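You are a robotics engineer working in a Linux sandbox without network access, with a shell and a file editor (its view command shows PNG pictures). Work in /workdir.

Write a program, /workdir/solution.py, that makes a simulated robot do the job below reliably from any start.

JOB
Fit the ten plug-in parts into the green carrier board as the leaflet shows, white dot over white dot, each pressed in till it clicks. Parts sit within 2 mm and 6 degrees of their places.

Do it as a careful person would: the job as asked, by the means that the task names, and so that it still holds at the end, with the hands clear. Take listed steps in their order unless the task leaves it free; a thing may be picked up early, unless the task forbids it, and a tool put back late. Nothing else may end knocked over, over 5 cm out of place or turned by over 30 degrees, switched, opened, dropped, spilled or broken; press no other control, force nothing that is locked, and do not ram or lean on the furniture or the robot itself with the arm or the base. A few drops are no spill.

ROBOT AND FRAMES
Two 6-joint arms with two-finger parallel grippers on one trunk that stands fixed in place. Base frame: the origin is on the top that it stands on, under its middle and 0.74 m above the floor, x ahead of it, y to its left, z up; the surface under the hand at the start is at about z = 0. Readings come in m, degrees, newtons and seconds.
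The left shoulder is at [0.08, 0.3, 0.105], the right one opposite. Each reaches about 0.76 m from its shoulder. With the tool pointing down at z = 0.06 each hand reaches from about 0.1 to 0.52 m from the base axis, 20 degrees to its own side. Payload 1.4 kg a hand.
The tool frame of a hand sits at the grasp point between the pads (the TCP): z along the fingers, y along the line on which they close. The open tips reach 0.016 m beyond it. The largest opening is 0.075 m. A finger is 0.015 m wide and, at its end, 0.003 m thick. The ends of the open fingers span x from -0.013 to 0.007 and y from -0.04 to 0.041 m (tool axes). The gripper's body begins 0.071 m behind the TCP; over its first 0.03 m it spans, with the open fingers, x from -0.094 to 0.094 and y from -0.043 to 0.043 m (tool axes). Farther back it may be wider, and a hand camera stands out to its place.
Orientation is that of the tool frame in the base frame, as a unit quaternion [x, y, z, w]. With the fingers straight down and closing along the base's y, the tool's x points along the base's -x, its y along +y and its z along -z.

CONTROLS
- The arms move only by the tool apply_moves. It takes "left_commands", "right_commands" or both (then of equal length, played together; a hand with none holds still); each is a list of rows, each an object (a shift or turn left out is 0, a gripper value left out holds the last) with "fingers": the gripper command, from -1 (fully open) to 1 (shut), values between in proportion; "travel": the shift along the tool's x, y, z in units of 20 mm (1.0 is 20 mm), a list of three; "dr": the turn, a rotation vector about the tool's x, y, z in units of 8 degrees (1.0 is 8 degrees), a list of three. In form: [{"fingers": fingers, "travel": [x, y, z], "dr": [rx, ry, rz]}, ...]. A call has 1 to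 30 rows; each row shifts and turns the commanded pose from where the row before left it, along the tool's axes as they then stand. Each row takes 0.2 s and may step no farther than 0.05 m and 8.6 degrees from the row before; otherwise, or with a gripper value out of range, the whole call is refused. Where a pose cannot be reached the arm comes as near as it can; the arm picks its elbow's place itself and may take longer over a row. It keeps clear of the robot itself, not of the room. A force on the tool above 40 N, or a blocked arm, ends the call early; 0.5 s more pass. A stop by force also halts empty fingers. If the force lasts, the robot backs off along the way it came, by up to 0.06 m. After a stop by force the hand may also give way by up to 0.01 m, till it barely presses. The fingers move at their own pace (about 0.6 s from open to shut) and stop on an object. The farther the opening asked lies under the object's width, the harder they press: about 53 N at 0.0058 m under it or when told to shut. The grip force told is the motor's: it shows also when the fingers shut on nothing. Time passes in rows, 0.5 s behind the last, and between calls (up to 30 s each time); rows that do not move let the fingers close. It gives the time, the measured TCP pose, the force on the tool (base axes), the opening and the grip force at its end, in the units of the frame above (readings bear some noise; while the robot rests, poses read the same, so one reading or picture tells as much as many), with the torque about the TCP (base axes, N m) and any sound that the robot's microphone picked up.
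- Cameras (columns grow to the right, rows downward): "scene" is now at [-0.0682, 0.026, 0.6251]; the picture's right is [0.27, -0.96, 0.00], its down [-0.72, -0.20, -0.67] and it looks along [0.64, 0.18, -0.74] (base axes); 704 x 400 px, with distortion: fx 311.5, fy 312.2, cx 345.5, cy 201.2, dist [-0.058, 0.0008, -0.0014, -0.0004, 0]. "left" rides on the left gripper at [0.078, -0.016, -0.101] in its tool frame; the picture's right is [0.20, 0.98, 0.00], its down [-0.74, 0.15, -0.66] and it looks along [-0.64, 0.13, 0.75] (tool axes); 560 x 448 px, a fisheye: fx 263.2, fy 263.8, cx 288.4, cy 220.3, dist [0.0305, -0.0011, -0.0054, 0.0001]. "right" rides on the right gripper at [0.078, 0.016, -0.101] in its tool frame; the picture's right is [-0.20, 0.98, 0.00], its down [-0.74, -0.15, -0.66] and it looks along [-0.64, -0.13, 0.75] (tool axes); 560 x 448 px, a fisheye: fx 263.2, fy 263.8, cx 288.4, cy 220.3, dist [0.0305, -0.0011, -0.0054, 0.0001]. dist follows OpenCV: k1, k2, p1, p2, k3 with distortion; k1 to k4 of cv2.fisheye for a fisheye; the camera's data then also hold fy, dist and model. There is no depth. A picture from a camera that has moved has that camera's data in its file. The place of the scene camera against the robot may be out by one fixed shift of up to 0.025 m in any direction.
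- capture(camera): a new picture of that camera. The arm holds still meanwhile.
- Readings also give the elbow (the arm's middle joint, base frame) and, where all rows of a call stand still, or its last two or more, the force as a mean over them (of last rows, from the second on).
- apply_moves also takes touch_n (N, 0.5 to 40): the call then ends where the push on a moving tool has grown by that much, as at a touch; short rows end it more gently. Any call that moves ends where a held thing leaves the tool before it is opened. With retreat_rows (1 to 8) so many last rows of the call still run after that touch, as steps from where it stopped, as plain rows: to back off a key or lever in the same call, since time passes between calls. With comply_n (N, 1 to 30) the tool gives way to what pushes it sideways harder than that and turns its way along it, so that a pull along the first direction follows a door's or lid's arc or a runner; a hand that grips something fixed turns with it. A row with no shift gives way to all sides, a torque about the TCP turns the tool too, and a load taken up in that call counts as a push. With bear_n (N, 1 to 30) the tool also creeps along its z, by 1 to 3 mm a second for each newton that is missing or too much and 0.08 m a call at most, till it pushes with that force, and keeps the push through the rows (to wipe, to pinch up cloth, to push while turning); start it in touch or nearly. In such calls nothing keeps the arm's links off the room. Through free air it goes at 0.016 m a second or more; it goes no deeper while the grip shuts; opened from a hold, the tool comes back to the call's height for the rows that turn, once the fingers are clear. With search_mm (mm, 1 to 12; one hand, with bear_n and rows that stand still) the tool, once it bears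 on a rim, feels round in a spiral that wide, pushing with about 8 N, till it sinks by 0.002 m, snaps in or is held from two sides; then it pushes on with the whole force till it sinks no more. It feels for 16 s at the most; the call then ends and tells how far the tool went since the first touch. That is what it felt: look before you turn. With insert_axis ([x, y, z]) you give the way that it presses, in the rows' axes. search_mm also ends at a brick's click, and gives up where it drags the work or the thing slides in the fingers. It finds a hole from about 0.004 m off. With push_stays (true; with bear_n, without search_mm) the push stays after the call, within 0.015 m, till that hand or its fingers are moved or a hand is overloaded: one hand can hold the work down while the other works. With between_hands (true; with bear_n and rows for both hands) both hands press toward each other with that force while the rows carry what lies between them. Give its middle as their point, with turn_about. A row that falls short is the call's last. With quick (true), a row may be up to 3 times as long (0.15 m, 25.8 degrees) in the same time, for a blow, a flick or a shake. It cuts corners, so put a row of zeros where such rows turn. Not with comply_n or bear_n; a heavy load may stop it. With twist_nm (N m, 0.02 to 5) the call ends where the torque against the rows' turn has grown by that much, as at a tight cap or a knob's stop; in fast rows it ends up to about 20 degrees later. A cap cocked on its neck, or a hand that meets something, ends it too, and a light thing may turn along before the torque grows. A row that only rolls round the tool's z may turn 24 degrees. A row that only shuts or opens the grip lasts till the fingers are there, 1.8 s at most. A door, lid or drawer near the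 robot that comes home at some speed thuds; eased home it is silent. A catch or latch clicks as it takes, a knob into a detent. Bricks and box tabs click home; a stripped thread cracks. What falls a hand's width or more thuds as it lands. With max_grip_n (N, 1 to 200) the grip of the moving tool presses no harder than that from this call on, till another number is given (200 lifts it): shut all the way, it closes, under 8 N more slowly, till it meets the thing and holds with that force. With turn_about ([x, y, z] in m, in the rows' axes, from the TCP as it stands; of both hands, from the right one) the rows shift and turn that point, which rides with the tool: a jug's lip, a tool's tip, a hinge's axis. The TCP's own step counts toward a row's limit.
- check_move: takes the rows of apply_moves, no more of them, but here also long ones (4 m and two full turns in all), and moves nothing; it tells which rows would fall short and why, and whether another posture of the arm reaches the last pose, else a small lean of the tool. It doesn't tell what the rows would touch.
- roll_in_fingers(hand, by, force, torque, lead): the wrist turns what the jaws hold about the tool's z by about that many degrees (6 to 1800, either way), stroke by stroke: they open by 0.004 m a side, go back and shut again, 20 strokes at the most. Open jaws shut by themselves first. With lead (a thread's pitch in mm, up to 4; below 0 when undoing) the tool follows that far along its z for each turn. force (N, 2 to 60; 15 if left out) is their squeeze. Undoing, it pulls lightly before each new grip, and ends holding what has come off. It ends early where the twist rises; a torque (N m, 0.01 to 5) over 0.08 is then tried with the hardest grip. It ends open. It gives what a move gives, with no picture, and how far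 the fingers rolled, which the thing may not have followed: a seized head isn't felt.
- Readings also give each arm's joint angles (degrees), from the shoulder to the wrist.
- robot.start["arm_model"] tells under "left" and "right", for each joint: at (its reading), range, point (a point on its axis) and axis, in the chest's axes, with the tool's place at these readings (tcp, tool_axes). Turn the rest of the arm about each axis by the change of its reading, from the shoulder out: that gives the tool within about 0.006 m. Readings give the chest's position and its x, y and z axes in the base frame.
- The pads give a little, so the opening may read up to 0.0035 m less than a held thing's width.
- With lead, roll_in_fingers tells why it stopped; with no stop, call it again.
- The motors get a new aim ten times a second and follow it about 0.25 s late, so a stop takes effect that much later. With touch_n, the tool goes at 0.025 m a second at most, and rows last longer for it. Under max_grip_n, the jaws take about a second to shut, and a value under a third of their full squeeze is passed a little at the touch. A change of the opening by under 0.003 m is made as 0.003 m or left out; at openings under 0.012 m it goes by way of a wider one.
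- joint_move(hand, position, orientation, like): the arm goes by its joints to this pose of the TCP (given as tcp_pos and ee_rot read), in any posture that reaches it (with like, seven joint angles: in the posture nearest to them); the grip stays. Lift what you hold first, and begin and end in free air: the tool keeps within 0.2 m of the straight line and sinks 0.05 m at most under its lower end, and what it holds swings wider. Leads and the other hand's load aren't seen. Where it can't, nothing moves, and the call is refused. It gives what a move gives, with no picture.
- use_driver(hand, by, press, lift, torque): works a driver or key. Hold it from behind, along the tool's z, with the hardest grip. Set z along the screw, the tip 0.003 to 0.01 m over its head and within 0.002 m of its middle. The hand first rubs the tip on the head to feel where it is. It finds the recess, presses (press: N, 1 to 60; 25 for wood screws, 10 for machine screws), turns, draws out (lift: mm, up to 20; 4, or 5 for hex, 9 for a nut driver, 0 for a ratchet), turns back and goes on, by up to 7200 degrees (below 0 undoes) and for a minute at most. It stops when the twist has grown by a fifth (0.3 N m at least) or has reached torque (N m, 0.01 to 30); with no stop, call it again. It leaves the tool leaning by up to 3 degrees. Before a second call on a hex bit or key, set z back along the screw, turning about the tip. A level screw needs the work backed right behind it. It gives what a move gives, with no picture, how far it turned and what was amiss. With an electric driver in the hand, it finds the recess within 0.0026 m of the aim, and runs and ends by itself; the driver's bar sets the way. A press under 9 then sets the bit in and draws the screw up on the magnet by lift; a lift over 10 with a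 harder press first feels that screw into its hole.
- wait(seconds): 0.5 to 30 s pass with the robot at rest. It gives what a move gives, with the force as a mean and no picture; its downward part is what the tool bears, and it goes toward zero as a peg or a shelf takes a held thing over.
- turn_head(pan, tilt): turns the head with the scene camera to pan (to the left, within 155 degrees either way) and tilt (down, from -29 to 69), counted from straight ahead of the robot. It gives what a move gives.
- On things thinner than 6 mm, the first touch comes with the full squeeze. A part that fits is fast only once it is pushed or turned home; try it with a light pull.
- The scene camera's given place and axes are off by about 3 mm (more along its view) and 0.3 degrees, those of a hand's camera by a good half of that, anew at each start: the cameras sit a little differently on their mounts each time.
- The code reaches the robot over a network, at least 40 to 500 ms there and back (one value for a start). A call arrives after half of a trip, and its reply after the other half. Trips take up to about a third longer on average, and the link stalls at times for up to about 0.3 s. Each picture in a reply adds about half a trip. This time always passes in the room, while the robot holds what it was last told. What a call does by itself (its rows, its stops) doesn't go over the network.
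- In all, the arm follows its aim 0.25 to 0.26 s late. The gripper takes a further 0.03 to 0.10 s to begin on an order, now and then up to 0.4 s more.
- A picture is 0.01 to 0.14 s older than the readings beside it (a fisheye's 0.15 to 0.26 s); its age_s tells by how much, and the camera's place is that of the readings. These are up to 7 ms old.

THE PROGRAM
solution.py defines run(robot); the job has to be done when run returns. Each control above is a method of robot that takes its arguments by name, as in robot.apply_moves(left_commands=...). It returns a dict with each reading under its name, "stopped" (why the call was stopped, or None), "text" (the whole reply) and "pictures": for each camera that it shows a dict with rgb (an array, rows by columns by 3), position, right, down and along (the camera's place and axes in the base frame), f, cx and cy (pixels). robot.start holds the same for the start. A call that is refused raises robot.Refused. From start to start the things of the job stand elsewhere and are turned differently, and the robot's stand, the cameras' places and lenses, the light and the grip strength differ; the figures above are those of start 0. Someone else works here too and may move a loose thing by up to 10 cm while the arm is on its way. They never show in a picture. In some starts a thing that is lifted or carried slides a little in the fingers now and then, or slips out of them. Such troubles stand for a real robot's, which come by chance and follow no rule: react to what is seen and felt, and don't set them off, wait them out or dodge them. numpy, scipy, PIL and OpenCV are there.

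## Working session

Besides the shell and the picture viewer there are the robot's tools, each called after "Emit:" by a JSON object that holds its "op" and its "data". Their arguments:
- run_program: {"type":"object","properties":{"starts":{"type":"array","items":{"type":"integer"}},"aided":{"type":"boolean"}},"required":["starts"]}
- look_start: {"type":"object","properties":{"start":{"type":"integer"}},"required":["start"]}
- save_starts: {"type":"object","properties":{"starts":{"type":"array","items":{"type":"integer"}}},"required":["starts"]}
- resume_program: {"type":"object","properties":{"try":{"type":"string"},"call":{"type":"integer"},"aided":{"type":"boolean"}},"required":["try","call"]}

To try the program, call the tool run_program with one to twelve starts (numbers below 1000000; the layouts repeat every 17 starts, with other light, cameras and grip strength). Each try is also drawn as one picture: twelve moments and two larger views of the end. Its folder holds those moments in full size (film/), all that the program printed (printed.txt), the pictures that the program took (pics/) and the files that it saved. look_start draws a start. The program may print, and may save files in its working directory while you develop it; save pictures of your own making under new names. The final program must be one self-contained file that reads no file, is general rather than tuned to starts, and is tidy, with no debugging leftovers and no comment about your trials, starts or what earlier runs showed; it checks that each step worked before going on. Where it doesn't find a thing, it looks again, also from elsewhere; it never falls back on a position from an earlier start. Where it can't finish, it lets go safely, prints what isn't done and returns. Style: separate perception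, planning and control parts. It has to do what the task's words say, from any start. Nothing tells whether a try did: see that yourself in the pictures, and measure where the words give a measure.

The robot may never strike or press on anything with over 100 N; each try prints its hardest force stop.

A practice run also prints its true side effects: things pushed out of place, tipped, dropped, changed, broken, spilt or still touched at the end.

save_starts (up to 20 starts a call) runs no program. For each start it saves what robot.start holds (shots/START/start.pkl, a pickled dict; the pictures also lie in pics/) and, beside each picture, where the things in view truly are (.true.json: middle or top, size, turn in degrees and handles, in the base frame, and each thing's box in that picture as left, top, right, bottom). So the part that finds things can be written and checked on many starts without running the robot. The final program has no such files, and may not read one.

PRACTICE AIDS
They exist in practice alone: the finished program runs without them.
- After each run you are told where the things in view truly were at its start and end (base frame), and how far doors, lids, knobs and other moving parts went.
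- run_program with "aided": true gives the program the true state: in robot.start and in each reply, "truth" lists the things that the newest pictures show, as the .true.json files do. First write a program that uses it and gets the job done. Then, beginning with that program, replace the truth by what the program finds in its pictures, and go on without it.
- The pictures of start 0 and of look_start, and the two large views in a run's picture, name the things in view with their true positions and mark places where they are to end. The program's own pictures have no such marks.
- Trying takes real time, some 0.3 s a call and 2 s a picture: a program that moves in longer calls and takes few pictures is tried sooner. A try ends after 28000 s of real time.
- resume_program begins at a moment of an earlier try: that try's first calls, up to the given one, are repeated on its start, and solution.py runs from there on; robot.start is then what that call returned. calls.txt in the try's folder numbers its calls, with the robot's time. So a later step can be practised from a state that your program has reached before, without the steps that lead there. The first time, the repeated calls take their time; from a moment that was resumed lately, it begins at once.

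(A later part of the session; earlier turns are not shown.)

```bash
cd /workdir && cat src/f_control.py; cat dev/brief.sh dev/debug.py dev/sub.py build.py
```

```text
# =============================================================================
# CONTROL: moving one arm
# =============================================================================

JOINT_LAG = rad([0.25, 0.7, 0.4, 0.6, 0.55, 0.45])   # how far friction keeps a moving joint behind its aim
JOINT_SAG = rad([0.03, 0, 0.2, 0, 0, 0])
SWING, SHOULDER, ELBOW, ROLL = 0, 1, 2, 5
ROW_SHIFT, ROW_TURN = 0.02, rad(8)                   # the units of a row
LONGEST_CALL = 30


class Setback(Exception):
    """A step hasn't worked out. The job goes on from what is seen afterwards."""


def rows_through(poses):
    twists = twist_between(np.array(poses[:-1]), np.array(poses[1:]))
    return [{"travel": (twist[:3] / ROW_SHIFT).tolist(), "dr": (twist[3:] / ROW_TURN).tolist()} for twist in twists]


def steps_between(a, b, pace):
    distance, angle = gap_between(a, b)
    count = max(1, int(np.ceil(max(distance / pace, angle / rad(7.5)))))
    return [blend(a, b, i / count) for i in range(1, count + 1)]


class Hand:
    """Moves one arm. It keeps track of the commanded pose, since rows are steps from there."""

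    def __init__(self, robot, name):
        self.robot, self.name, self.arm = robot, name, Arm(name)
        self.clicked = self.calibrated = self.parked = False
        self.take(robot.start)
        self.aim, self.aim_known = self.arm.read_pose(self.joints), False

    def listen(self, reply):
        """Notes whether a plug has clicked home or has popped out again."""
        for sound in re.findall("snap|click|pop", " ".join(re.findall("heard:.*", reply["text"]))):
            self.clicked = sound != "pop"
        return reply

    def take(self, reply):
        """Takes in a reply's readings; the TCP's place refines the rounded joint angles."""
        self.reply, self.opening = self.listen(reply), reply[f"{self.name}_width"]
        q = np.delete(rad(reply[f"{self.name}_joint angles"]), 2)
        place = place_of(self.arm.read_pose(q))
        slopes = (place_of(self.arm.read_pose(q + 1e-5 * np.eye(6))) - place).T / 1e-5
        self.joints = q + slopes.T @ np.linalg.solve(slopes @ slopes.T + 0.02 * np.eye(3), reply[f"{self.name}_tcp_pos"] - place)

    @property
    def pose(self):
        return self.arm.true_pose(self.joints)

    def view(self):
        data = self.listen(self.robot.capture(camera=self.name))["pictures"][self.name]
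        view = hand_view(data, self.arm, self.joints, self.opening)
        keep(self, view)  # DEBUG
        return view

    def call(self, rows, **options):
        """Plays rows; it is a setback if they don't all run."""
        self.take(self.robot.apply_moves(**{f"{self.name}_commands": rows}, **options))
        self.parked = False
        trouble = self.reply["stopped"] or ("out of reach" in self.reply["text"] and "a pose is out of reach")
        if trouble or "bear_n" in options:
            self.aim, self.aim_known = self.arm.read_pose(self.joints), False
        said(self, rows, options)  # DEBUG
        if trouble:
            raise Setback(trouble)

    def sync(self):
        """Sets the commanded pose to where the tool is. That ends a push, and the straying that many rows bring."""
        self.aim = self.arm.read_pose(within_limits(self.joints - JOINT_SAG, rad(0.5)))
        self.take(self.robot.joint_move(hand=self.name, position=place_of(self.aim).tolist(),
                                        orientation=Rotation.from_matrix(self.aim[:3, :3]).as_quat().tolist()))
        self.aim_known = True
        said(self, [], {"sync": 1} if self.reply[self.name + "_gripper_force"] > 5 else {})  # DEBUG

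    def _aims(self, path):
        """Commanded poses for a path of joint angles, each joint leading by what friction will take off."""
        aims, last = [self.aim], self.joints
        for q in path:
            moving = np.abs(q - last) > rad(0.12)
            lead = np.where(moving, np.sign(q - last), 0) * JOINT_LAG
            aims += steps_between(aims[-1], self.arm.read_pose(within_limits(q + lead - JOINT_SAG, rad(0.1))), 0.035)
            last = np.where(moving, q, last)
        return aims + aims[-1:]

    def _play(self, aims, opening=None):
        for first in range(0, len(aims) - 1, LONGEST_CALL):
            rows = rows_through(aims[first:first + LONGEST_CALL + 1])
            if opening is not None:
                rows[0]["fingers"] = 1 - 2 * opening / FULL_OPENING
            self.aim = aims[first + len(rows)]
            self.call(rows)

    def follow(self, path, opening=None):
        self._play(self._aims(path), opening)
        went(self, path)  # DEBUG

    def can_follow(self, path):
        """Asks the robot whether it would get all the way."""
        aims = self._aims(path)
        rows = rows_through([aims[i] for i in np.unique(np.linspace(0, len(aims) - 1, LONGEST_CALL).round().astype(int))])
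        text = self.robot.check_move(**{f"{self.name}_commands": rows})["text"]
        if "fall short" in text: note("   check:", text[:300])  # DEBUG
        return "fall short" not in text

    def line(self, start, goal):
        path = self.arm.joints_for(np.array(steps_between(start, goal, 0.012)))
        if np.isnan(path).any():
            raise Setback("a pose is out of reach")
        return path

    def glide(self, goal, opening=None):
        """Takes the tool straight to a true pose."""
        self.follow(self.line(self.pose, goal), opening)

    def settle(self, goal, tolerance, tries=4):
        """Glides to a pose, and again while friction keeps the tool off it. Tells how far off it is."""
        for _ in range(tries):
            self.glide(goal)
            distance, angle = gap_between(goal, self.pose)
            if distance < tolerance and angle < 12 * tolerance:
                break
        return distance

    # ---- the last millimetres: each joint is moved by itself, while friction holds the others still

    def _turn_joints(self, turns):
        aim = self.arm.read_pose(self.joints - JOINT_SAG + turns)
        self._play([self.aim, *steps_between(self.aim, aim, 0.004)])

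    def _turns_to(self, goal, point):
        """The joints' turns that take a point of the tool to its place at a goal, and how fast each moves it."""
        now = carry(self.pose, point)
        rates = (carry(self.arm.true_pose(self.joints + 1e-5 * np.eye(6)), [point])[:, 0] - now).T / 1e-5
        turns, roll = np.zeros(6), self.arm.side * twist_between(self.pose, goal)[5]
        turns[ROLL] = roll * (abs(roll) > rad(0.5))
        turns[:3] = np.linalg.solve(rates[:, :3], carry(goal, point) - now - rates @ turns)
        return turns, rates

    def poise(self, goal, point, height):
        """Brings a point of the tool to where the shoulder alone will lower it by some height onto its goal."""
        urge, last = np.zeros(6), np.zeros(6)
        for _ in range(8):
            turns, rates = self._turns_to(goal, point)
            turns[SHOULDER] += height / rates[Z, SHOULDER]
            sideways = norm(rates - np.outer(rates[:, SHOULDER] / rates[Z, SHOULDER], rates[Z]), axis=0)
            wrong = np.abs(turns) * sideways > 0.0004
            wrong[SHOULDER], wrong[ROLL] = abs(turns[SHOULDER] * rates[Z, SHOULDER]) > 0.6 * height, turns[ROLL] != 0
            poised(self, turns * sideways, turns[SHOULDER] * rates[Z, SHOULDER], wrong)  # DEBUG
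            if not wrong.any():
                return
            way = np.sign(turns) * wrong
            urge, last = np.where(way == last, urge + 0.25, 0.55), way
            self._turn_joints(wrong * turns + way * urge * JOINT_LAG)

    def lower(self, goal, point, beyond):
        """Turns the shoulder alone, as if to take a point of the tool some way beyond its goal."""
        turns, rates = self._turns_to(goal, point)
        self._turn_joints(np.eye(6)[SHOULDER] * (turns - beyond / rates[Z, SHOULDER] + JOINT_LAG))

    # ---- simple acts

    def rise(self, height):
        """Takes the tool up, leaning it outward if need be."""
        top = self.pose[Z, 3]
        self.follow([lifted(self.arm, self.joints, z) for z in span(top, top + height, 0.012)[1:]])

    def set_opening(self, opening):
        self.call([{"fingers": 1 - 2 * min(opening / FULL_OPENING, 1)}])

    def bear(self, force, rows):
        """Pushes straight down with a force."""
        self.call([{}] * rows, bear_n=force, insert_axis=(-self.pose[Z, :3]).tolist())


class Grip:
    """A part in a hand, with its pose in the tool's frame."""

    def __init__(self, hand, part, held):
        self.hand, self.part, self.held, self.width, self.imprint = hand, part, held, hand.opening, None

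    @property
    def pose(self):
        return self.hand.pose @ self.held

    @property
    def holds(self):
        return self.hand.opening > self.width - 0.005

    def tool_for(self, pose):
        return pose @ inv(self.held)

    def _slide(self, plane):
        """Moves the part along the camera's line of sight, till it meets a plane that is given in the tool's frame."""
        self.held = along_sight(self.held, place_of(self.hand.arm.mount), plane)

    def check(self, view, others):
        """Makes sure that the part is between the fingers, and finds it anew unless it plainly hasn't moved."""
        if self.holds and self.imprint and self.imprint.matches(view):
            in_hand(self, None)  # DEBUG
            return
        fit = fit_held(view, self.part.model, self.hand.pose, self.held, others) if self.holds else NO_FIT
        in_hand(self, fit)  # DEBUG
        if fit.pose is None:
            raise Setback("the part isn't seen between the fingers")
        before, self.held = place_of(self.held), fit.pose
        if self.imprint:   # what slides does so along the fingers
            self._slide(spin(Y, np.pi / 2, before))
        self.imprint = Imprint(view, self.part.model, self.pose)

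    def rests_on(self, plane):
        """Corrects the part's distance from the camera, as it is known to stand on a plane. Tells where it does so."""
        self._slide(inv(self.hand.pose) @ plane)
        return place_of(inv(plane) @ self.pose)
#!/bin/bash
# compact view of a run's log
grep -v "sync': 1\|   mount\|calibrate [0-9]" /workdir/runs/$1*/printed.txt | sed -E "s/ +/ /g; s/ F \[[^]]*\]//; s/call (left|right) [0-9]+ //; s/\[\('[a-z]{3}'.*\)\] //" | cut -c1-${W:-170}

# ---------------- development only
import os, pickle, time as _time, traceback
np.set_printoptions(precision=3, suppress=True, linewidth=200)
_SC = np.r_[[1000] * 3, [57.296] * 3]
_NAMES = {'motor driver module':'driver','regulator module':'regulator','processor module':'processor','motion sensor module':'sensor','radio module':'radio','power relay':'relay','fuse cartridge':'fuse','round buzzer':'buzzer'}
class _D: n = 0; t = 0; log = []; truth = []; t0 = _time.time(); moves = []; wait = 0
class _Proxy:
    def __init__(s, r): s.r = r; s.start = r.start; s.Refused = r.Refused
    def __getattr__(s, name):
        def f(**kw):
            t = _time.time()
            try: out = getattr(s.r, name)(**kw)
            finally: _D.n += 1; _D.wait += _time.time() - t
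            _D.t = out.get('time', _D.t); _D.last = out
            if out.get('truth'): _D.truth = out['truth']
            return out
        return f
def _f(x):
    if isinstance(x, list): return str(x)
    if isinstance(x, np.ndarray):
        if x.shape == (4, 4): return f"{(x[:3,3]*1000).round(1)} y{deg(heading(x)):.1f}"
        if x.shape == (6,) and np.abs(x).max() < 0.2: return str((x * _SC).round(1))
        if x.shape == (3,): return str((x * 1000).round(1))
        return str(x.round(2))
    if isinstance(x, (float, np.floating)): return f"{x:.2f}"
    return str(x)
def note(*a): print(f"[{_D.n} {_D.t:.0f}s]", *map(_f, a), flush=True)
def keep(hand, view):
    d = {k: v for k, v in _D.last['pictures'][hand.name].items() if k != 'rgb'}
    _D.log.append(dict(n=_D.n, h=hand.name, data=d, camera=view.camera, tool=hand.pose, joints=hand.joints.copy(), opening=hand.opening, mount=hand.arm.mount.copy(), truth=_D.truth, seated=set(_D.job.world.seated), wboard=_D.job.world.board, tag='view'))
def said(hand, rows, options):
    r = hand.reply
    extra = [l for l in r['text'].split('\n') if not l.startswith(('left_', 'right_', 'time', 'chest', 'head', 'left joints', 'right joints', 'truth', 'stops so far'))]
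    if options or r['stopped'] or any(extra): note('   call', hand.name, len(rows), {k: v for k, v in options.items() if k != 'insert_axis'}, place_of(hand.pose), 'F', r[hand.name + '_wrist_force'], 'w', r[hand.name + '_width'] * 1000, ' | '.join(extra)[:400])
def went(hand, path): _D.moves.append(dict(n=_D.n, h=hand.name, path=np.array(path), end=hand.joints.copy(), aim=hand.arm.read_joints(hand.aim), known=hand.aim_known))
def _true(kind, at):
    c = [t for t in _D.truth if _NAMES.get(t['name']) == kind]
    return min(c, key=lambda t: norm(np.subtract(t['centre'], at)), default=None)
def _vs(kind, pose):
    m = carry(pose, part_model(kind).middle); t = _true(kind, m)
    if t is None: return ''
    per = 360 / SYMMETRY[kind] if t['tilt'] < 45 else 360
    yaw = deg(heading(pose)) if pose[2, 2] > 0.7 else deg(np.arctan2(pose[0, 2], -pose[1, 2]))
    return f"| vs truth {((m - t['centre']) * 1000).round(0)} yaw {(yaw - t['yaw'] + per / 2) % per - per / 2:.0f} tilt {deg(np.arccos(np.clip(pose[2,2],-1,1))):.0f}/{t['tilt']}"
def listed(job, view):
    if not view.picture.fisheye: note('scene', [(p.kind[:4] + '?' * p.doubtful, (p.middle[:2] * 1000).round().tolist()) for p in job.world.loose])
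def identified(job, blob, best, exactly):
    if best.kind is None: return note('   blob unexplained', blob.middle)
    if exactly or blob.view.picture.fisheye:
        note('   seen' + ' exactly' * exactly, best.kind, best.score, best.pose, 'whole' * bool(blob.whole), [(s.kind[:3], round(float(s.score), 3), round(deg(heading(s.pose)))) for s in blob.results] if exactly else '', _vs(best.kind, best.pose))
    if exactly: _D.log[-1].update(tag='look', kind=best.kind, pose=best.pose, score=best.score)
def planned(job, part, step):
    if step is None:
        _D.log.append(dict(n=_D.n, h='plan', board=job.world.board, leaflet=job.world.leaflet, seated=set(job.world.seated), loose=[(p.kind, p.pose, p.doubtful, p is part, set(p.bad_holds)) for p in job.world.loose], arms={n: (h.arm.joint_errors, h.arm.tool_error, h.arm.mount, h.arm.base_error) for n, h in job.hands.items()}))
        return note('   no plan')
    note('   plan', step.hand, step.number, 'w', step.hold.width * 1000, 'pitch', round(deg(pitch_of(step.grasp))), 'cant', round(deg(step.grasp[2, 1])), 'final' if step.final else _f(step.target) + f' up {step.target[2,:3].round()}')
def grasped(job, hand, part, step, off): note('   grasped w', hand.opening * 1000, 'off', off)
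def in_hand(grip, fit):
    hand, part = grip.hand, grip.part
    if fit is None:
        _D.held = f"same {grip.imprint.last}"
        if not any(f.name == 'look_at_socket' for f in traceback.extract_stack()): note('   in hand', _D.held, _vs(part.kind, grip.pose))
        return _D.log[-1].update(tag='held', kind=part.kind, pose=grip.pose, score=grip.imprint.last[0])
    if grip.imprint: note('   MOVED?', getattr(grip.imprint, 'last', None), getattr(fit_held, 'all', None))
    if fit.pose is None:
        _D.log[-1].update(tag='lost', kind=part.kind, pose=grip.pose, score=0)
        return note('   in hand: none, w', hand.opening * 1000, _vs(part.kind, grip.pose))
    _D.held = f"p {fit.agreement:.2f} {(place_of(fit.pose) - place_of(grip.held)).round(4) * 1000}"
    if not any(f.name == 'look_at_socket' for f in traceback.extract_stack()): note('   in hand', _D.held, _vs(part.kind, hand.pose @ fit.pose))
    _D.log[-1].update(tag='held', kind=part.kind, pose=hand.pose @ fit.pose, score=fit.agreement)
def at_socket(job, grip, board, seat):
    note('   socket b', board.agreement, twist_between(job.world.board, board.pose)[:3], _D.held, 'OFF', (twist_between(seat, grip.pose) * _SC).round(1).tolist())
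    _D.log[-1].update(tag='socket', board=board.pose, seat=seat)
def poised(hand, lateral, dz, wrong): _D.poise.append((lateral[[0, 2]] * 1000).round(1).tolist() + [round(dz * 1000)])
_D.poise = []
def landed(job, hand, seat, held, aimed):
    note('   LANDED aimed', aimed * 1000, 'by readings', twist_between(seat, hand.pose @ held), 'F', hand.reply[hand.name + '_wrist_force'], len(_D.poise), _D.poise[0], _D.poise[-1]); _D.poise = []
def run(robot):
    _D.truth = robot.start.get('truth', [])
    _D.job = Job(_Proxy(robot))
    try: _D.job.run()
    finally:
        pickle.dump(dict(log=_D.log, moves=_D.moves), open('log.pkl', 'wb'))
        print('real', round(_time.time() - _D.t0), 'waiting', round(_D.wait), 'cpu', round(_time.process_time()), 'calls', _D.n, 'sim', _D.t)
def sub(f,a,b):
    f='/workdir/src/'+f; s=open(f).read(); assert s.count(a)==1,(f,s.count(a),a); open(f,'w').write(s.replace(a,b))
def between(f,a,b,new):
    f='/workdir/src/'+f; s=open(f).read(); i=s.index(a); j=s.index(b,i) if b else len(s); open(f,'w').write(s[:i]+new+s[j:])
import glob, re, sys
parts=[open(f).read().strip('\n') for f in sorted(glob.glob('/workdir/src/*.py'))]
text='\n\n\n'.join(parts)+'\n'
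out='/workdir/solution.py'
if sys.argv[1]=='final':
    text=''.join(l for l in text.splitlines(True) if not l.rstrip().endswith('# DEBUG')).replace("except Setback as setback:","except Setback:")
    out=sys.argv[2] if len(sys.argv)>2 else out
else:
    text='import os; os.environ.setdefault("OPENBLAS_NUM_THREADS","1")\n'+text+open('/workdir/dev/debug.py').read()
    if len(sys.argv)>2: text+='\n'+open(sys.argv[2]).read()
open(out,'w').write(text)
compile(text,'solution','exec'); print(len(text.splitlines()),'lines')
```

```bash
cd /workdir && cat src/g_job.py
```

```text
# =============================================================================
# CONTROL: looking round
# =============================================================================

PARK = rad(-80), 0.22, 0.15       # swing, reach and height of an idle hand
HEAD_TILT = 56
CLOSE_LOOK = 0.9 * MM             # the size of a pixel from which a part can be placed exactly


class Workplace:
    """Keeps the world's model up with what the cameras show, and takes the hands through that world."""

    def __init__(self, robot):
        self.robot, self.hands = robot, {name: Hand(robot, name) for name in SIDES}
        self.scene_shift, self.world, self.calibration = np.zeros(3), None, None

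    # ---- moving about

    def other(self, hand):
        return next(other for other in self.hands.values() if other is not hand)

    def room(self, hand, but=None, free_place=None):
        """What a hand must keep clear of while the other one is parked."""
        other = self.other(hand).arm
        return Room(hand.arm, self.world.blocks(but, free_place), arm_rods(other, other.posture(*PARK)))

    def way(self, hand, joints, opening=None, grip=None):
        """A clear path to some joint angles."""
        if not hand.aim_known:
            hand.sync()
        load = carry(grip.held, grip.part.model.outline) if grip else np.zeros((0, 3))
        path = route(self.room(hand, grip and grip.part), hand.joints, joints, max(hand.opening, opening or 0), load)
        if path is None:
            raise Setback("there is no clear way")
        return path

    def travel(self, hand, joints, opening=None):
        hand.follow(self.way(hand, joints, opening), opening)

    def park(self, hand):
        if not hand.parked:
            self.travel(hand, hand.arm.posture(*PARK))
            hand.parked = True

    def use(self, name):
        """A hand that is ready to work, with the other one out of its way."""
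        hand = self.hands[name]
        self.park(self.other(hand))
        if not hand.calibrated:
            self.calibrate(hand)
        return hand

    # ---- getting to know the place

    def scene_view(self, data, joints):
        picture = Picture(data)
        view = View(picture, shift(*self.scene_shift) @ picture.given, picture.valid)
        arms = [rod for hand, q in zip(self.hands.values(), joints) for rod in arm_rods(hand.arm, q)]
        return View(picture, view.camera, ~outline_mask(view, rods=arms))

    def hand_view(self, hand):
        view = hand.view()
        rods = arm_rods(hand.arm, hand.joints)[:1] + arm_rods(self.other(hand).arm, self.other(hand).joints)
        return View(view.picture, view.camera, view.usable & ~outline_mask(view, rods=rods), view.props)

    def scene_shot(self, pan):
        self.robot.turn_head(pan=pan, tilt=HEAD_TILT)
        return self.robot.capture(camera="scene")["pictures"]["scene"], [hand.joints for hand in self.hands.values()]

    def set_up(self):
        """Draws the hands back, finds the board and the leaflet, calibrates an arm and looks for the parts."""
        shots = [(self.robot.start["pictures"]["scene"], [hand.joints for hand in self.hands.values()])]
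        for hand in self.hands.values():
            hand.sync()
            back = hand.arm.posture(hand.joints[0], *PARK[1:], hand.joints[5])
            hand.follow([*span(hand.joints, back, rad(5))[1:], *span(back, hand.arm.posture(*PARK), rad(6))[1:]])
            hand.parked = True
        board, leaflet = NO_FIT, None
        for pan in (0, 35, -35):
            shots.insert(0, self.scene_shot(pan))
            views = [self.scene_view(*shot) for shot in shots]
            board, leaflet = max(board, find_board(views[0]), key=agreement_of), find_leaflet(views)
            if board.pose is not None and leaflet is not None:
                break
        else:
            raise Setback("the board or the leaflet isn't to be seen")
        seen_at = place_of(board.pose)
        self.world = World(spin(Z, heading(board.pose), (*seen_at[:2], BOARD_HEIGHT)), leaflet)
        self.calibration = Calibration(dict(zip((hand.arm for hand in self.hands.values()), shots[-1][1])), self.world.board)
        self.use(min(self.hands, key=lambda name: norm(self.hands[name].arm.foot - seen_at)))
        self.scene_shift = place_of(self.world.board) - seen_at
        views = [self.scene_view(*shot) for shot in shots]
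        corrected = find_leaflet(views)
        self.world.leaflet = leaflet if corrected is None else corrected
        note("set up", self.world.board, self.scene_shift, self.world.leaflet)  # DEBUG
        for view in reversed(views):
            self.observe(view)

    def calibrate(self, hand):
        """Looks at the board from several sides, to learn the arm's errors and the camera's place on the hand."""
        arm, mounts = hand.arm, []
        joints, costs = viewpoints(self.room(hand), place_of(self.world.board), 0.21, 0.04)
        joints = joints[costs < costs.min(initial=np.inf) + 0.7]
        chosen = list(joints[spread_out(joints * (2, 2, 2, 1.5, 1.5, 1), 6)])
        while chosen:
            try:
                self.travel(hand, chosen.pop(int(norm(chosen - hand.joints, axis=1).argmin())), 0.05)
            except Setback:
                continue
            view = hand.view()
            doubt = 0.045 if len(self.calibration.sightings[arm]) < 2 else 0.015
            board = fit_board(view, self.world.board, doubt, riders=self.world.riders())
            if board.pose is not None:
                note("calibrate", board.agreement, twist_between(self.world.board, board.pose))  # DEBUG
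                self.calibration.add(arm, hand.joints, inv(view.camera) @ board.pose)
                self.world.board = self.calibration.board
                mounts.append(fit_fingers(view, [(board_model(), board.pose)]))
                note("   mount", mounts[-1].agreement, place_of(mounts[-1].pose))  # DEBUG
        if len(mounts) < 2:
            raise Setback(f"the {hand.name} hand's camera doesn't see the board")
        mounts = [place_of(mount.pose) for mount in mounts if mount.agreement > 0.75]
        if mounts:
            arm.mount = frame(arm.mount[:3, :3], np.median(mounts, 0))
        self.calibration.solve()
        self.world.board, hand.calibrated = self.calibration.board, True
        note("calibrated", hand.name, deg(arm.joint_errors), place_of(arm.mount))  # DEBUG

    # ---- keeping track of the loose parts

    def observe(self, view, focus=None):
        """Brings the list of loose parts up to date with a view. The part in focus is placed exactly, or dropped from it."""
        world = self.world
        hidden = outline_mask(view, world.fixed_blocks() + ROBOT_BLOCKS, ROBOT_RODS)
        for model, pose in view.props:
            hidden |= Drawing(view.picture, [(model, inv(view.camera) @ pose)], (0, 0, *view.picture.size), 1).cover(0) > 0
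        hidden, seen = grow(hidden, 2), []
        for blob in find_blobs(view, hidden):
            near = [part for part in world.loose if part not in seen and norm((part.middle - blob.middle)[:2]) < 0.025]
            part = min(near, key=lambda part: norm(part.middle - blob.middle), default=Part())
            if not blob.whole and part.kind is None and any(norm(spot - blob.middle) < 0.02 for spot in world.false_spots):
                continue
            sharper = blob.whole and (part.doubtful or blob.pixel_size < 0.5 * part.pixel_size)
            if part is focus or part.kind is None or (sharper and (focus is None or part.doubtful)):
                if not self.identify(blob, part, exactly=part is focus):
                    continue
            seen.append(part)
        if focus is not None and focus not in seen:
            world.false_spots.append(focus.middle)
        world.loose = seen + [part for part in world.loose if part not in seen and part is not focus
                              and not view.shows_bare(part.middle, hidden)]
        listed(self, view)  # DEBUG

    def identify(self, blob, part, exactly):
        """Tells whether a patch is one of the parts that are still wanted, and if so notes it."""
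        kinds = {PLACES[place].kind for place in range(len(PLACES)) if place not in self.world.seated}
        tries = [(kinds, False)] + [(kinds, True)] * bool(blob.pixel_size < CLOSE_LOOK and (exactly or blob.whole))
        best = Sighting(None, None, 0.0)
        expected = [blob.recall(part.kind, part.pose)] if exactly and part.pixel_size < CLOSE_LOOK else []
        for some, tumbled in [([part.kind], False)] * exactly + tries:
            sightings = blob.recognise(some, tumbled)
            found = blob.pinpoint(sightings, self.world.fixtures(), expected) if exactly else sightings[0]
            best = max(best, found, key=lambda s: s.score)
            if best.score > 0.75:
                break
        identified(self, blob, best, exactly)  # DEBUG
        if best.score > (0.55 if exactly or not blob.whole else 0.25):
            part.see(best.kind, best.pose, blob.pixel_size, doubtful=not (exactly or blob.whole))
            return True
        return False

    def inspect(self, point, distance, focus=None):
        """Looks at a point with whichever hand sees it best."""
        options = [(cost + norm(hand.arm.foot - point), name, joints) for name, hand in self.hands.items()
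                   for joints, cost in zip(*(best[:3] for best in viewpoints(self.room(hand), point, distance, 0.012)))]
        for _, name, joints in sorted(options, key=lambda option: option[0]):
            with suppress(Setback):
                self.travel(self.use(name), joints, FULL_OPENING)
                return self.observe(self.hand_view(self.hands[name]), focus)
        if focus is not None:
            self.world.loose.remove(focus)
            self.world.false_spots.append(focus.middle)

    def survey(self, pan):
        for hand in self.hands.values():
            self.park(hand)
        self.observe(self.scene_view(*self.scene_shot(pan)))

    def searches(self, kind, near):
        """Ever wider looks for a part, one after another."""
        def doubts(kinds):
            for part in sorted(self.world.loose, key=lambda part: norm(part.middle - near)):
                if part in self.world.loose and part.doubtful and part.kind in kinds:
                    yield partial(self.inspect, part.middle, 0.17, part)

        yield from doubts([kind])
        yield partial(self.survey, 0)
        yield from doubts([kind])
        yield partial(self.inspect, near, 0.2)
        yield from doubts(SYMMETRY)
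        spots = [np.array([x, y, 0.01]) for x in (0.12, 0.28, 0.44) for y in np.arange(-0.45, 0.65, 0.18)]
        for look in [partial(self.survey, 40), partial(self.survey, -40),
                     *(partial(self.inspect, spot, 0.24) for spot in sorted(spots, key=lambda spot: norm(spot - near)))]:
            yield look
            yield from doubts([kind])

    def find(self, kind, near):
        """A loose part of a kind, or None. If none is known, it is sought from the head and with the hands."""
        def known():
            parts = [part for part in self.world.loose if part.kind == kind and not part.doubtful]
            return min(parts, key=lambda part: (part.setbacks // 3, norm(part.middle - near)), default=None)

        for look in self.searches(kind, near):
            if known():
                break
            with suppress(Setback):
                look()
        return known()


# =============================================================================
# CONTROL: the job
# =============================================================================

ORDER = [0, 1, 2, 3, 4, 5, 6, 9, 7, 8]    # the leaflet leaves the order of the last three free
MOST_GRASPS = 12                          # for one place
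RIM = 0.0059                              # a plug that rests on its socket stands this much too high
HOVER = 0.003                             # over the rim, while the plug is lined up
MOST_LANDINGS = 7                         # for one grasp
FEEL_N, PRESS_N = 12, 30


class Job(Workplace):
    def run(self):
        with suppress(Setback):
            self.set_up()
            for place in ORDER:
                self.fill(place)
        for hand in self.hands.values():
            with suppress(Setback):
                self.park(hand)
        missing = [place for place in ORDER if self.world is None or place not in self.world.seated]
        print("Not fitted: " + ", ".join(PLACES[place].kind for place in missing) if missing else "All ten parts are fitted.")

    def fill(self, place):
        """Gets a part into one place of the board, by as many grasps as it takes."""
        near = place_of(self.world.seat(place))
        for _ in range(MOST_GRASPS):
            part = self.find(PLACES[place].kind, near)
            if part is None:
                return
            note("=====", place, part.kind, part.middle)  # DEBUG
            try:
                step = self.hover_over(part, place)
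                self.handle(self.hands[step.hand], part, place, step)
            except Setback as setback:
                note("SETBACK", setback)  # DEBUG
                part.setbacks += 1
            if place in self.world.seated:
                return
            near = part.middle

    def hover_over(self, part, place):
        """Brings a hand over a part, looks at it closely and gives the step to take with it."""
        step, looks, kind = None, 0, part.kind
        while looks < 5:
            if part not in self.world.loose or part.kind != kind:
                raise Setback("the part isn't where it was seen")
            rooms = {name: self.room(hand, part, place) for name, hand in self.hands.items()}
            step = Journey(self.world, part, place, rooms).next_step(step)
            planned(self, part, step)  # DEBUG
            if step is None:
                if looks:
                    break
                self.inspect(part.middle, 0.17, part)
                looks += 1
                continue
            hand, hover = self.use(step.hand), raised(step.grasp, APPROACH)
            distance, angle = gap_between(hand.pose, hover)
            there = looks and distance < 0.015 and angle < rad(20)
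            opening = min(step.hold.width + 0.022, FULL_OPENING)
            try:
                path = [] if there else self.way(hand, within_limits(hand.arm.joints_for(hover), rad(0.5)), opening)
                if not hand.can_follow([*path, *hand.line(raised(step.grasp, APPROACH / 2), step.grasp)]):
                    raise Setback("the arm can't get down to the part")
            except Setback as setback:
                note("   bad hold", setback)  # DEBUG
                part.bad_holds.add((step.hand, step.number))
                continue
            if there:
                return step
            hand.follow(path, opening)
            self.observe(self.hand_view(hand), part)
            looks += 1
        part.doubtful = True
        raise Setback("there is no way to take the part")

    def handle(self, hand, part, place, step):
        """Picks a part up and plugs it in or sets it down. Whatever happens, the hand ends empty and clear."""
        origin, grip = part.pose, None
        try:
            grip = self.pick_up(hand, part, place, step)
            if step.final:
                self.plug_in(grip, place, step.target)
            else:
                self.set_down(grip, step.target)
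        except Setback as setback:
            note("   trouble:", setback)  # DEBUG
            with suppress(Setback):
                if grip and grip.holds:
                    self.withdraw(grip)
                    self.set_down(grip, origin)
            part.awkward_holds.add((step.hand, step.number))
            raise
        finally:
            self.let_go(hand)

    def let_go(self, hand):
        if not hand.aim_known:
            hand.sync()
        hand.set_opening(hand.opening + FINGER_ROOM + 0.003)
        hand.rise(APPROACH + 0.008)
        hand.view()  # DEBUG

    def withdraw(self, grip):
        grip.hand.sync()
        grip.hand.rise(max(BOARD_HEIGHT + APPROACH - grip.pose[Z, 3], 0.005))

    def pick_up(self, hand, part, place, step):
        """Takes a part from the table, and gives its pose in the tool's frame."""
        hold, room = step.hold, self.room(hand, part, place)
        joints = hand.arm.joints_for(step.grasp)[None]
        openings = np.minimum(hold.width + FINGER_ROOM + np.array([0.008, 0.004, 0]), FULL_OPENING)
        opening = max(openings, key=lambda width: min(room.clearance(joints, width).things[0], 0.004))
        hand.glide(raised(step.grasp, APPROACH - 0.003), opening)
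        if hand.settle(step.grasp, 0.0015, 3) > 0.004:
            raise Setback("the fingers don't get down to the part")
        hand.set_opening(0)
        if not hold.width - 0.004 < hand.opening < hold.width + 0.002:
            hand.set_opening(0)
        if not hold.width - 0.004 < hand.opening < hold.width + 0.002:
            note("   width", hand.opening * 1000)  # DEBUG
            raise Setback("the fingers haven't closed on the part as planned")
        off = twist_between(np.eye(4), inv(hand.pose) @ part.pose @ hold.tool)
        grasped(self, hand, part, step, off)  # DEBUG
        return Grip(hand, part, nudge(np.eye(4), off * (1, 0, 1, 0, 1, 0)) @ inv(hold.tool))

    def bring(self, grip, target):
        """Carries a part to above a pose."""
        hand = grip.hand
        if grip.pose[Z, 3] < APPROACH:
            hand.rise(APPROACH)
            grip.check(hand.view(), self.world.fixtures())
        joints = hand.arm.joints_for(raised(eased(grip.tool_for(target)), APPROACH))
        if limit_margin(joints) < rad(-3):
            raise Setback("the part can't be brought there as it is held")
        hand.follow(self.way(hand, within_limits(joints, rad(0.5)), grip=grip))

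    def set_down(self, grip, target):
        hand, part = grip.hand, grip.part
        self.bring(grip, target)
        with suppress(Setback):
            grip.check(hand.view(), self.world.fixtures())
        tool = eased(grip.tool_for(target))
        lowest = carry(tool @ grip.held, part.model.outline)[:, Z].min()
        hand.glide(raised(tool, 0.006 - lowest))
        hand.glide(raised(tool, -0.003 - lowest))
        part.see(part.kind, target)
        part.bad_holds.clear()

    def look_at_socket(self, grip, seat):
        """The seat as the hand's camera shows it. The held part's pose is brought up to date, too."""
        view, carried = grip.hand.view(), [(grip.part.model, grip.pose)]
        board = fit_board(view, self.world.board, 0, carried, self.world.riders())
        if board.pose is None:
            board = fit_board(view, self.world.board, 0.015, carried, self.world.riders())
        if board.pose is None:
            raise Setback("the board isn't seen")
        correction = board.pose @ inv(self.world.board)
        grip.check(view, [(model, correction @ pose) for model, pose in self.world.fixtures()])
        at_socket(self, grip, board, correction @ seat)  # DEBUG
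        return correction @ seat

    def plug_in(self, grip, place, seat):
        """Lowers the plug onto its socket till it sinks in, and presses it home."""
        hand, search = grip.hand, SocketSearch()
        self.bring(grip, seat)
        hand.clicked = False
        for _ in range(MOST_LANDINGS):
            hand.glide(raised(grip.tool_for(seat), RIM + 0.012))
            hand.sync()
            seen_seat = self.look_at_socket(grip, seat)
            goal, plug = grip.tool_for(seen_seat @ shift(*search.next_offset(), RIM)), place_of(grip.held)
            hand.glide(raised(goal, HOVER + 0.001))
            hand.poise(goal, plug, HOVER)
            hand.lower(goal, plug, RIM + 0.004)
            landed(self, hand, seen_seat, grip.held, search.next_offset())  # DEBUG
            hand.bear(FEEL_N, 5)
            if not hand.clicked:
                seen_seat = self.look_at_socket(grip, seat)
                offset = place_of(inv(seen_seat) @ grip.pose)
                if offset[Z] < RIM - 0.0015 or norm(offset[:2]) < 0.0007:
                    hand.bear(PRESS_N, 12)
                    if not hand.clicked:
                        seen_seat = self.look_at_socket(grip, seat)
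            hand.sync()
            if hand.clicked:
                self.look_at_socket(grip, seat)  # DEBUG
                self.world.loose.remove(grip.part)
                self.world.seated.add(place)
                return
            search.misses.append(grip.rests_on(seen_seat @ shift(0, 0, RIM))[:2])
            note("   miss", np.r_[search.misses[-1], 0])  # DEBUG
        raise Setback("the part doesn't go in")


def run(robot):
    Job(robot).run()
```

```bash
cd /workdir && cp -r src old/src_v3 && python build.py final && grep -n "DEBUG\|note(\|setback)" solution.py | head
```

```text
2061 lines
```

Emit:
{"op": "run_program", "data": {"starts": [20]}}

```text
start 20: the program ran to its end; ended at 4780 s after 3941 calls; force stops 0; side effects: none; picture: runs/023_start20/film.png
truly, at the start (base frame, m): motor driver module middle [0.421, 0.38, 0.011], turned -156.0 degrees; motor driver module middle [0.119, 0.133, 0.011], turned 112.0 degrees; motor driver module middle [0.416, -0.091, 0.011], turned 100.0 degrees; regulator module middle [0.299, 0.334, 0.01], turned -69.0 degrees; processor module middle [0.121, -0.133, 0.007], turned 94.0 degrees; motion sensor module middle [0.159, 0.214, 0.009], turned 79.0 degrees; radio module middle [0.35, 0.266, 0.01], turned 77.0 degrees; power relay middle [0.168, 0.054, 0.009], turned 115.0 degrees; round buzzer middle [0.204, -0.061, 0.009], turned 90.0 degrees; leaflet middle [0.612, 0.07, 0.133], turned -90.0 degrees
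truly, at the end (base frame, m): motor driver module middle [0.361, 0.162, 0.028], turned -90.0 degrees; motor driver module middle [0.049, 0.155, 0.011], turned 118.0 degrees; motor driver module middle [0.361, 0.07, 0.028], turned -90.0 degrees; regulator module middle [0.361, 0.021, 0.028], turned -90.0 degrees; processor module middle [0.315, 0.148, 0.025], turned -90.0 degrees; motion sensor module middle [0.315, 0.082, 0.027], turned -90.0 degrees; radio module middle [0.315, 0.026, 0.028], turned -90.0 degrees; power relay middle [0.271, 0.148, 0.03], turned -90.0 degrees; fuse cartridge middle [0.271, 0.09, 0.028], turned -90.0 degrees; round buzzer middle [0.271, 0.032, 0.026], turned 61.0 degrees
Not fitted: driver
```

View /workdir/runs/023_start20/film.png

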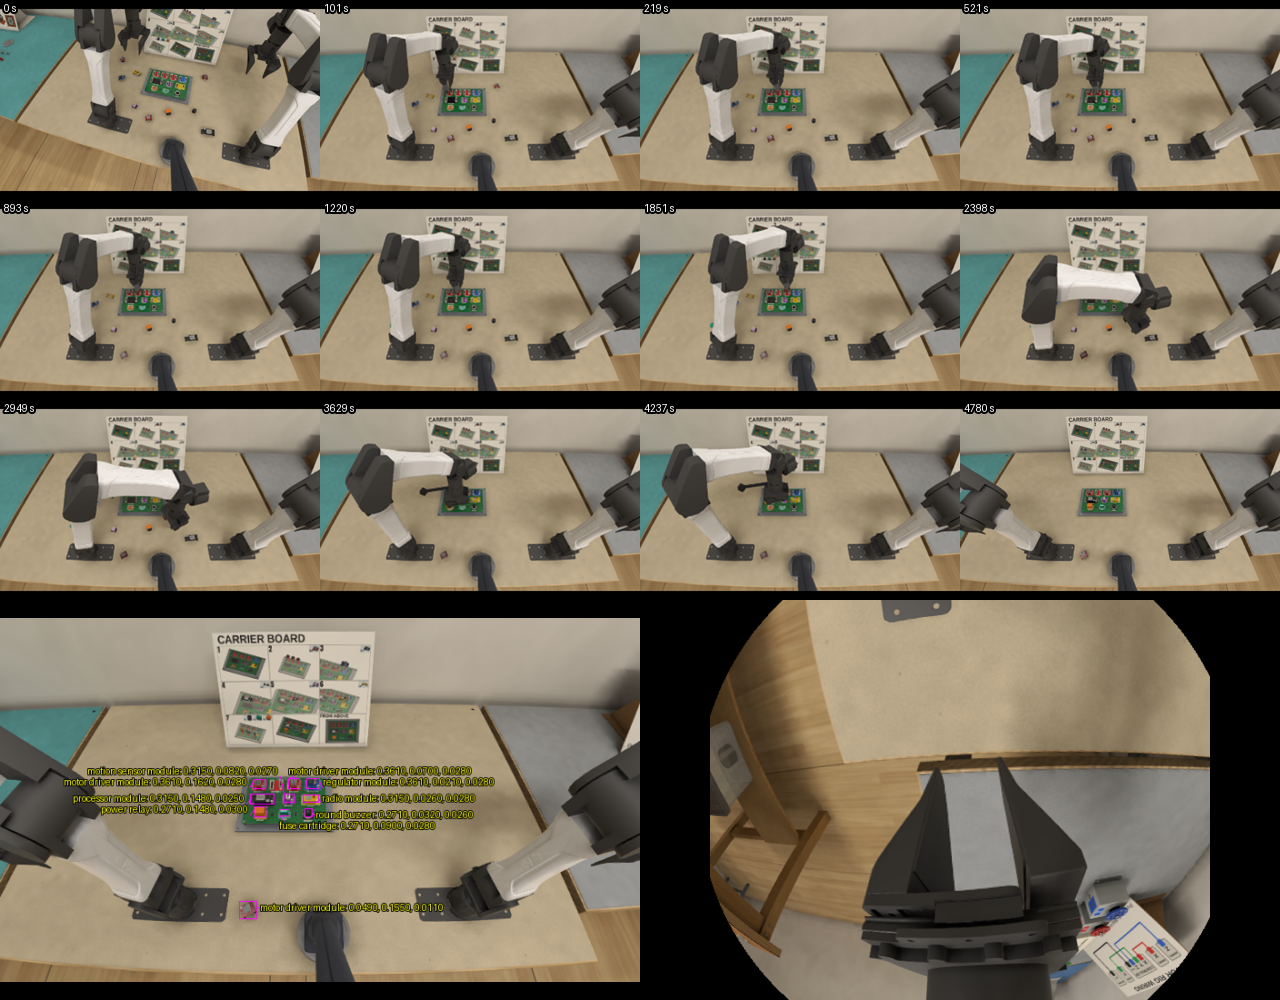

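```bash
cd /workdir && ls runs/023_start20 | head; ls runs/023_start20/pics | wc -l; head -c 1500 runs/023_start20/calls.txt; awk '{print $3}' runs/023_start20/calls.txt | sort | uniq -c | sort -rn | head; du -sh runs; df -h /workdir | tail -1
```

```text
calls.txt
film
film.png
pics
printed.txt
solution.py
1582
1 0.8 s joint_move
2 6.0 s apply_moves
3 6.7 s joint_move
4 11.9 s apply_moves
5 13.2 s turn_head
6 13.2 s capture
7 21.1 s apply_moves
8 22.2 s apply_moves
9 22.3 s capture
10 27.2 s apply_moves
11 27.3 s capture
12 33.9 s apply_moves
13 34.0 s capture
14 39.8 s apply_moves
15 39.9 s capture
16 47.5 s apply_moves
17 47.6 s capture
18 54.8 s apply_moves
19 61.4 s apply_moves
20 68.0 s apply_moves
21 69.2 s apply_moves
22 69.2 s capture
23 73.1 s check_move
24 79.6 s apply_moves
25 83.8 s apply_moves
26 83.9 s capture
27 84.3 s check_move
28 85.3 s apply_moves
29 86.7 s apply_moves
30 87.7 s apply_moves
31 89.1 s apply_moves
32 89.1 s capture
33 95.5 s apply_moves
34 96.5 s apply_moves
35 97.3 s joint_move
36 97.3 s capture
37 98.8 s apply_moves
38 99.8 s apply_moves
39 100.5 s apply_moves
40 102.3 s apply_moves
41 103.9 s apply_moves
42 104.0 s capture
43 107.4 s apply_moves
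44 108.3 s joint_move
45 109.2 s apply_moves
46 110.8 s apply_moves
47 118.0 s apply_moves
48 119.0 s apply_moves
49 125.6 s apply_moves
50 127.2 s apply_moves
51 127.3 s capture
52 131.6 s apply_moves
53 131.7 s capture
54 137.6 s apply_moves
55 137.6 s capture
56 141.5 s apply_moves
57 141.6 s capture
58 148.9 s apply_moves
59 152.5 s apply_moves
60 152.6 s capture
61 157.6 s apply_moves
62 157.7 s capture
63 158.6 s check_move
64 163.0 s apply_moves
65 163.1 s capture
66 163.8 s check_move
67 164.8 s apply_moves
68 166.2 s apply_moves
69 167.1 s apply_moves
70 168.1 s apply_moves
71 169.1 s apply_moves   3941 s
1.1G	runs
/dev/vda        252G  2.6G   79G   4% /
```

```bash
cd /workdir/dev && W=200 ./brief.sh 022 | awk -F'[][ ]' '$2>=50 && $2<=175' | grep -v "call\|^\[.*\] {'bear" | cut -c1-190 | head -60
```

```text
[57 157s] LANDED aimed [0. 0.] by readings [-0.7 -0. 4.1 -1.1 1.1 0. ] 7 [0.8, 1.0, -3] [0.3, 0.2, 0]
[59 158s] socket b 0.73 [-2.4 0.4 -1.2] same (0.92, 0, 0) OFF [-0.7, 0.4, 4.9, -0.8, 0.9, -0.1]
[60 160s] miss [-2.5 0.3 0. ]
[63 163s] socket b 0.77 [-3.2 0.6 0.8] same (0.93, 0, 0) OFF [4.4, -0.7, 12.7, -0.5, -1.3, -0.7]
[65 166s] LANDED aimed [0. 0.] by readings [ 0. -0.5 3.2 -0.6 0.6 0.1] 1 [0.1, 0.1, 0] [0.1, 0.1, 0]
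[67 168s] socket b 0.74 [-2.6 0.4 -1.1] same (0.92, 0, 0) OFF [-0.5, -0.2, 4.4, -0.3, 0.5, 0.2]
[69 172s] socket b 0.75 [-3.8 -0.4 -5. ] same (0.91, 0, 0) OFF [-0.8, 0.2, 4.4, 1.5, 0.4, 0.0]
[70 174s] miss [1.2 1.6 0. ]
[73 177s] socket b 0.77 [-3.6 0.6 0.9] same (0.93, 0, 0) OFF [4.1, 0.1, 14.8, -0.2, -1.2, -0.4]
[76 182s] LANDED aimed [0. 0.] by readings [-1.4 -1.2 -0.1 -1. 0.9 0.1] 2 [0.1, 0.5, -1] [0.2, -0.0, -1]
[78 183s] socket b 0.70 [-3.3 1.2 -0.9] same (0.91, 0, 0) OFF [-1.1, -1.3, 0.6, -1.0, 0.7, -0.0]
[80 187s] socket b 0.71 [-4.2 -0.3 -5.1] same (0.88, 0, 0) OFF [-1.3, -1.0, 0.2, 0.7, 0.3, -0.1]
[81 189s] miss [-1.1 -0.9 0. ]
[84 192s] socket b 0.77 [-3.4 0.1 0.8] same (0.91, 0, 0) OFF [4.3, -0.6, 14.9, -0.2, -1.3, -0.3]
[94 204s] LANDED aimed [0. 0.] by readings [-1.3 -1. 0.3 -1.1 1.4 0.3] 8 [0.4, 1.1, -2] [-0.0, 0.6, -1]
[96 206s] socket b 0.71 [-2.8 0.5 -1. ] same (0.88, 0, 0) OFF [-1.4, -0.8, 1.0, -0.8, 1.1, 0.4]
[98 210s] socket b 0.72 [-4.1 -0.5 -5.1] same (0.88, 0, 0) OFF [-1.6, -0.6, 0.8, 1.0, 0.9, 0.2]
[99 211s] miss [-1.5 0.7 0. ]
[102 214s] socket b 0.77 [-3.7 0.8 0.6] same (0.87, 0, 0) OFF [3.8, 0.4, 11.8, -0.2, -1.1, -0.2]
[107 220s] LANDED aimed [0. 0.] by readings [-0.8 -1.3 -0.1 -1.2 1.2 0.2] 4 [0.4, 0.3, -2] [0.3, 0.2, -1]
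[109 222s] socket b 0.71 [-3.1 0.9 -1. ] same (0.88, 0, 0) OFF [-0.8, -0.1, 0.5, -1.1, 1.0, 0.2]
[111 226s] socket b 0.71 [-4.1 -0.5 -5.2] same (0.87, 0, 0) OFF [-0.9, 0.1, 0.3, 0.8, 0.9, 0.1]
[112 228s] miss [-1.1 0.9 0. ]
[115 230s] socket b 0.77 [-3.2 0.4 0.6] same (0.87, 0, 0) OFF [3.6, -0.2, 12.5, -0.1, -1.1, -0.5]
[122 240s] LANDED aimed [0. 0.] by readings [-1.6 -1. 0.1 -1. 1.2 0.3] 6 [0.4, -1.8, -3] [0.2, -0.3, -1]
[124 242s] socket b 0.72 [-3.1 0.9 -1.2] same (0.86, 0, 0) OFF [-0.8, -1.0, 0.6, -0.8, 0.9, 0.1]
[126 246s] socket b 0.72 [-3.9 -0.4 -5. ] same (0.84, 0, 0) OFF [-0.8, -0.7, 0.4, 0.8, 1.0, 0.0]
[127 247s] miss [-0.6 -0.2 0. ]
[130 250s] socket b 0.77 [-3.5 0.3 0.5] same (0.84, 0, 0) OFF [3.8, -0.2, 12.9, -0.3, -1.1, -0.4]
[134 256s] LANDED aimed [0.2 0. ] by readings [-0.8 -1. 0.4 -1.2 1. 0.2] 3 [-0.0, 0.8, -1] [0.0, 0.4, -1]
[136 258s] socket b 0.72 [-2.8 0.5 -1.2] same (0.83, 0, 0) OFF [-1.0, -1.2, 0.9, -1.0, 0.9, 0.1]
[138 262s] socket b 0.72 [-3.9 -0.7 -5.1] same (0.84, 0, 1) OFF [-1.0, -0.9, 0.6, 0.9, 0.9, -0.0]
[139 264s] miss [-1.2 0.4 0. ]
[139 264s] trouble: the part doesn't go in
[143 270s] in hand same (0.83, 0, 1) | vs truth [ 1. 0. -4.] yaw 0 tilt 0/2
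[148 277s] SETBACK the part doesn't go in
[148 277s] ===== 0 driver [386.1 166.1 10.4]
[148 277s] plan left 1 w 15.20 pitch 0 cant 0 final
[151 283s] seen exactly driver 0.82 [384.6 165.9 -0. ] y-125.7 whole | vs truth [-1. 1. -1.] yaw 0 tilt 0/0
[151 283s] plan left 1 w 15.20 pitch 0 cant 0 final
[157 291s] grasped w 14.10 off [-1. -0.6 -0.6 0.2 -0.3 0.1]
[159 292s] in hand p 0.77 [-0.4 -0.1 -0.2] | vs truth [-1. 1. 0.] yaw 0 tilt 0/0
[163 299s] socket b 0.93 [-0.3 -1.2 -0.9] same (0.9, 0, 0) OFF [0.2, 3.1, 21.4, 0.3, -0.3, 0.1]
[165 303s] LANDED aimed [0. 0.] by readings [-0.2 -0.6 1.3 -1. 0.4 -0. ] 1 [-0.0, -0.2, -1] [-0.0, -0.2, -1]
[167 304s] socket b 0.92 [ 0.1 -0.9 -2.3] same (0.85, 0, 0) OFF [-0.0, -0.6, 1.7, -0.9, 0.4, -0.0]
[170 310s] socket b 0.93 [ 0.3 -1.4 -0.8] same (0.84, 0, 0) OFF [0.3, -0.3, 0.7, -0.1, -0.7, 0.1]
[173 313s] ===== 1 driver [ 197.7 -150.5 10.4]
[173 313s] plan right 1 w 15.20 pitch 0 cant 0 final
```

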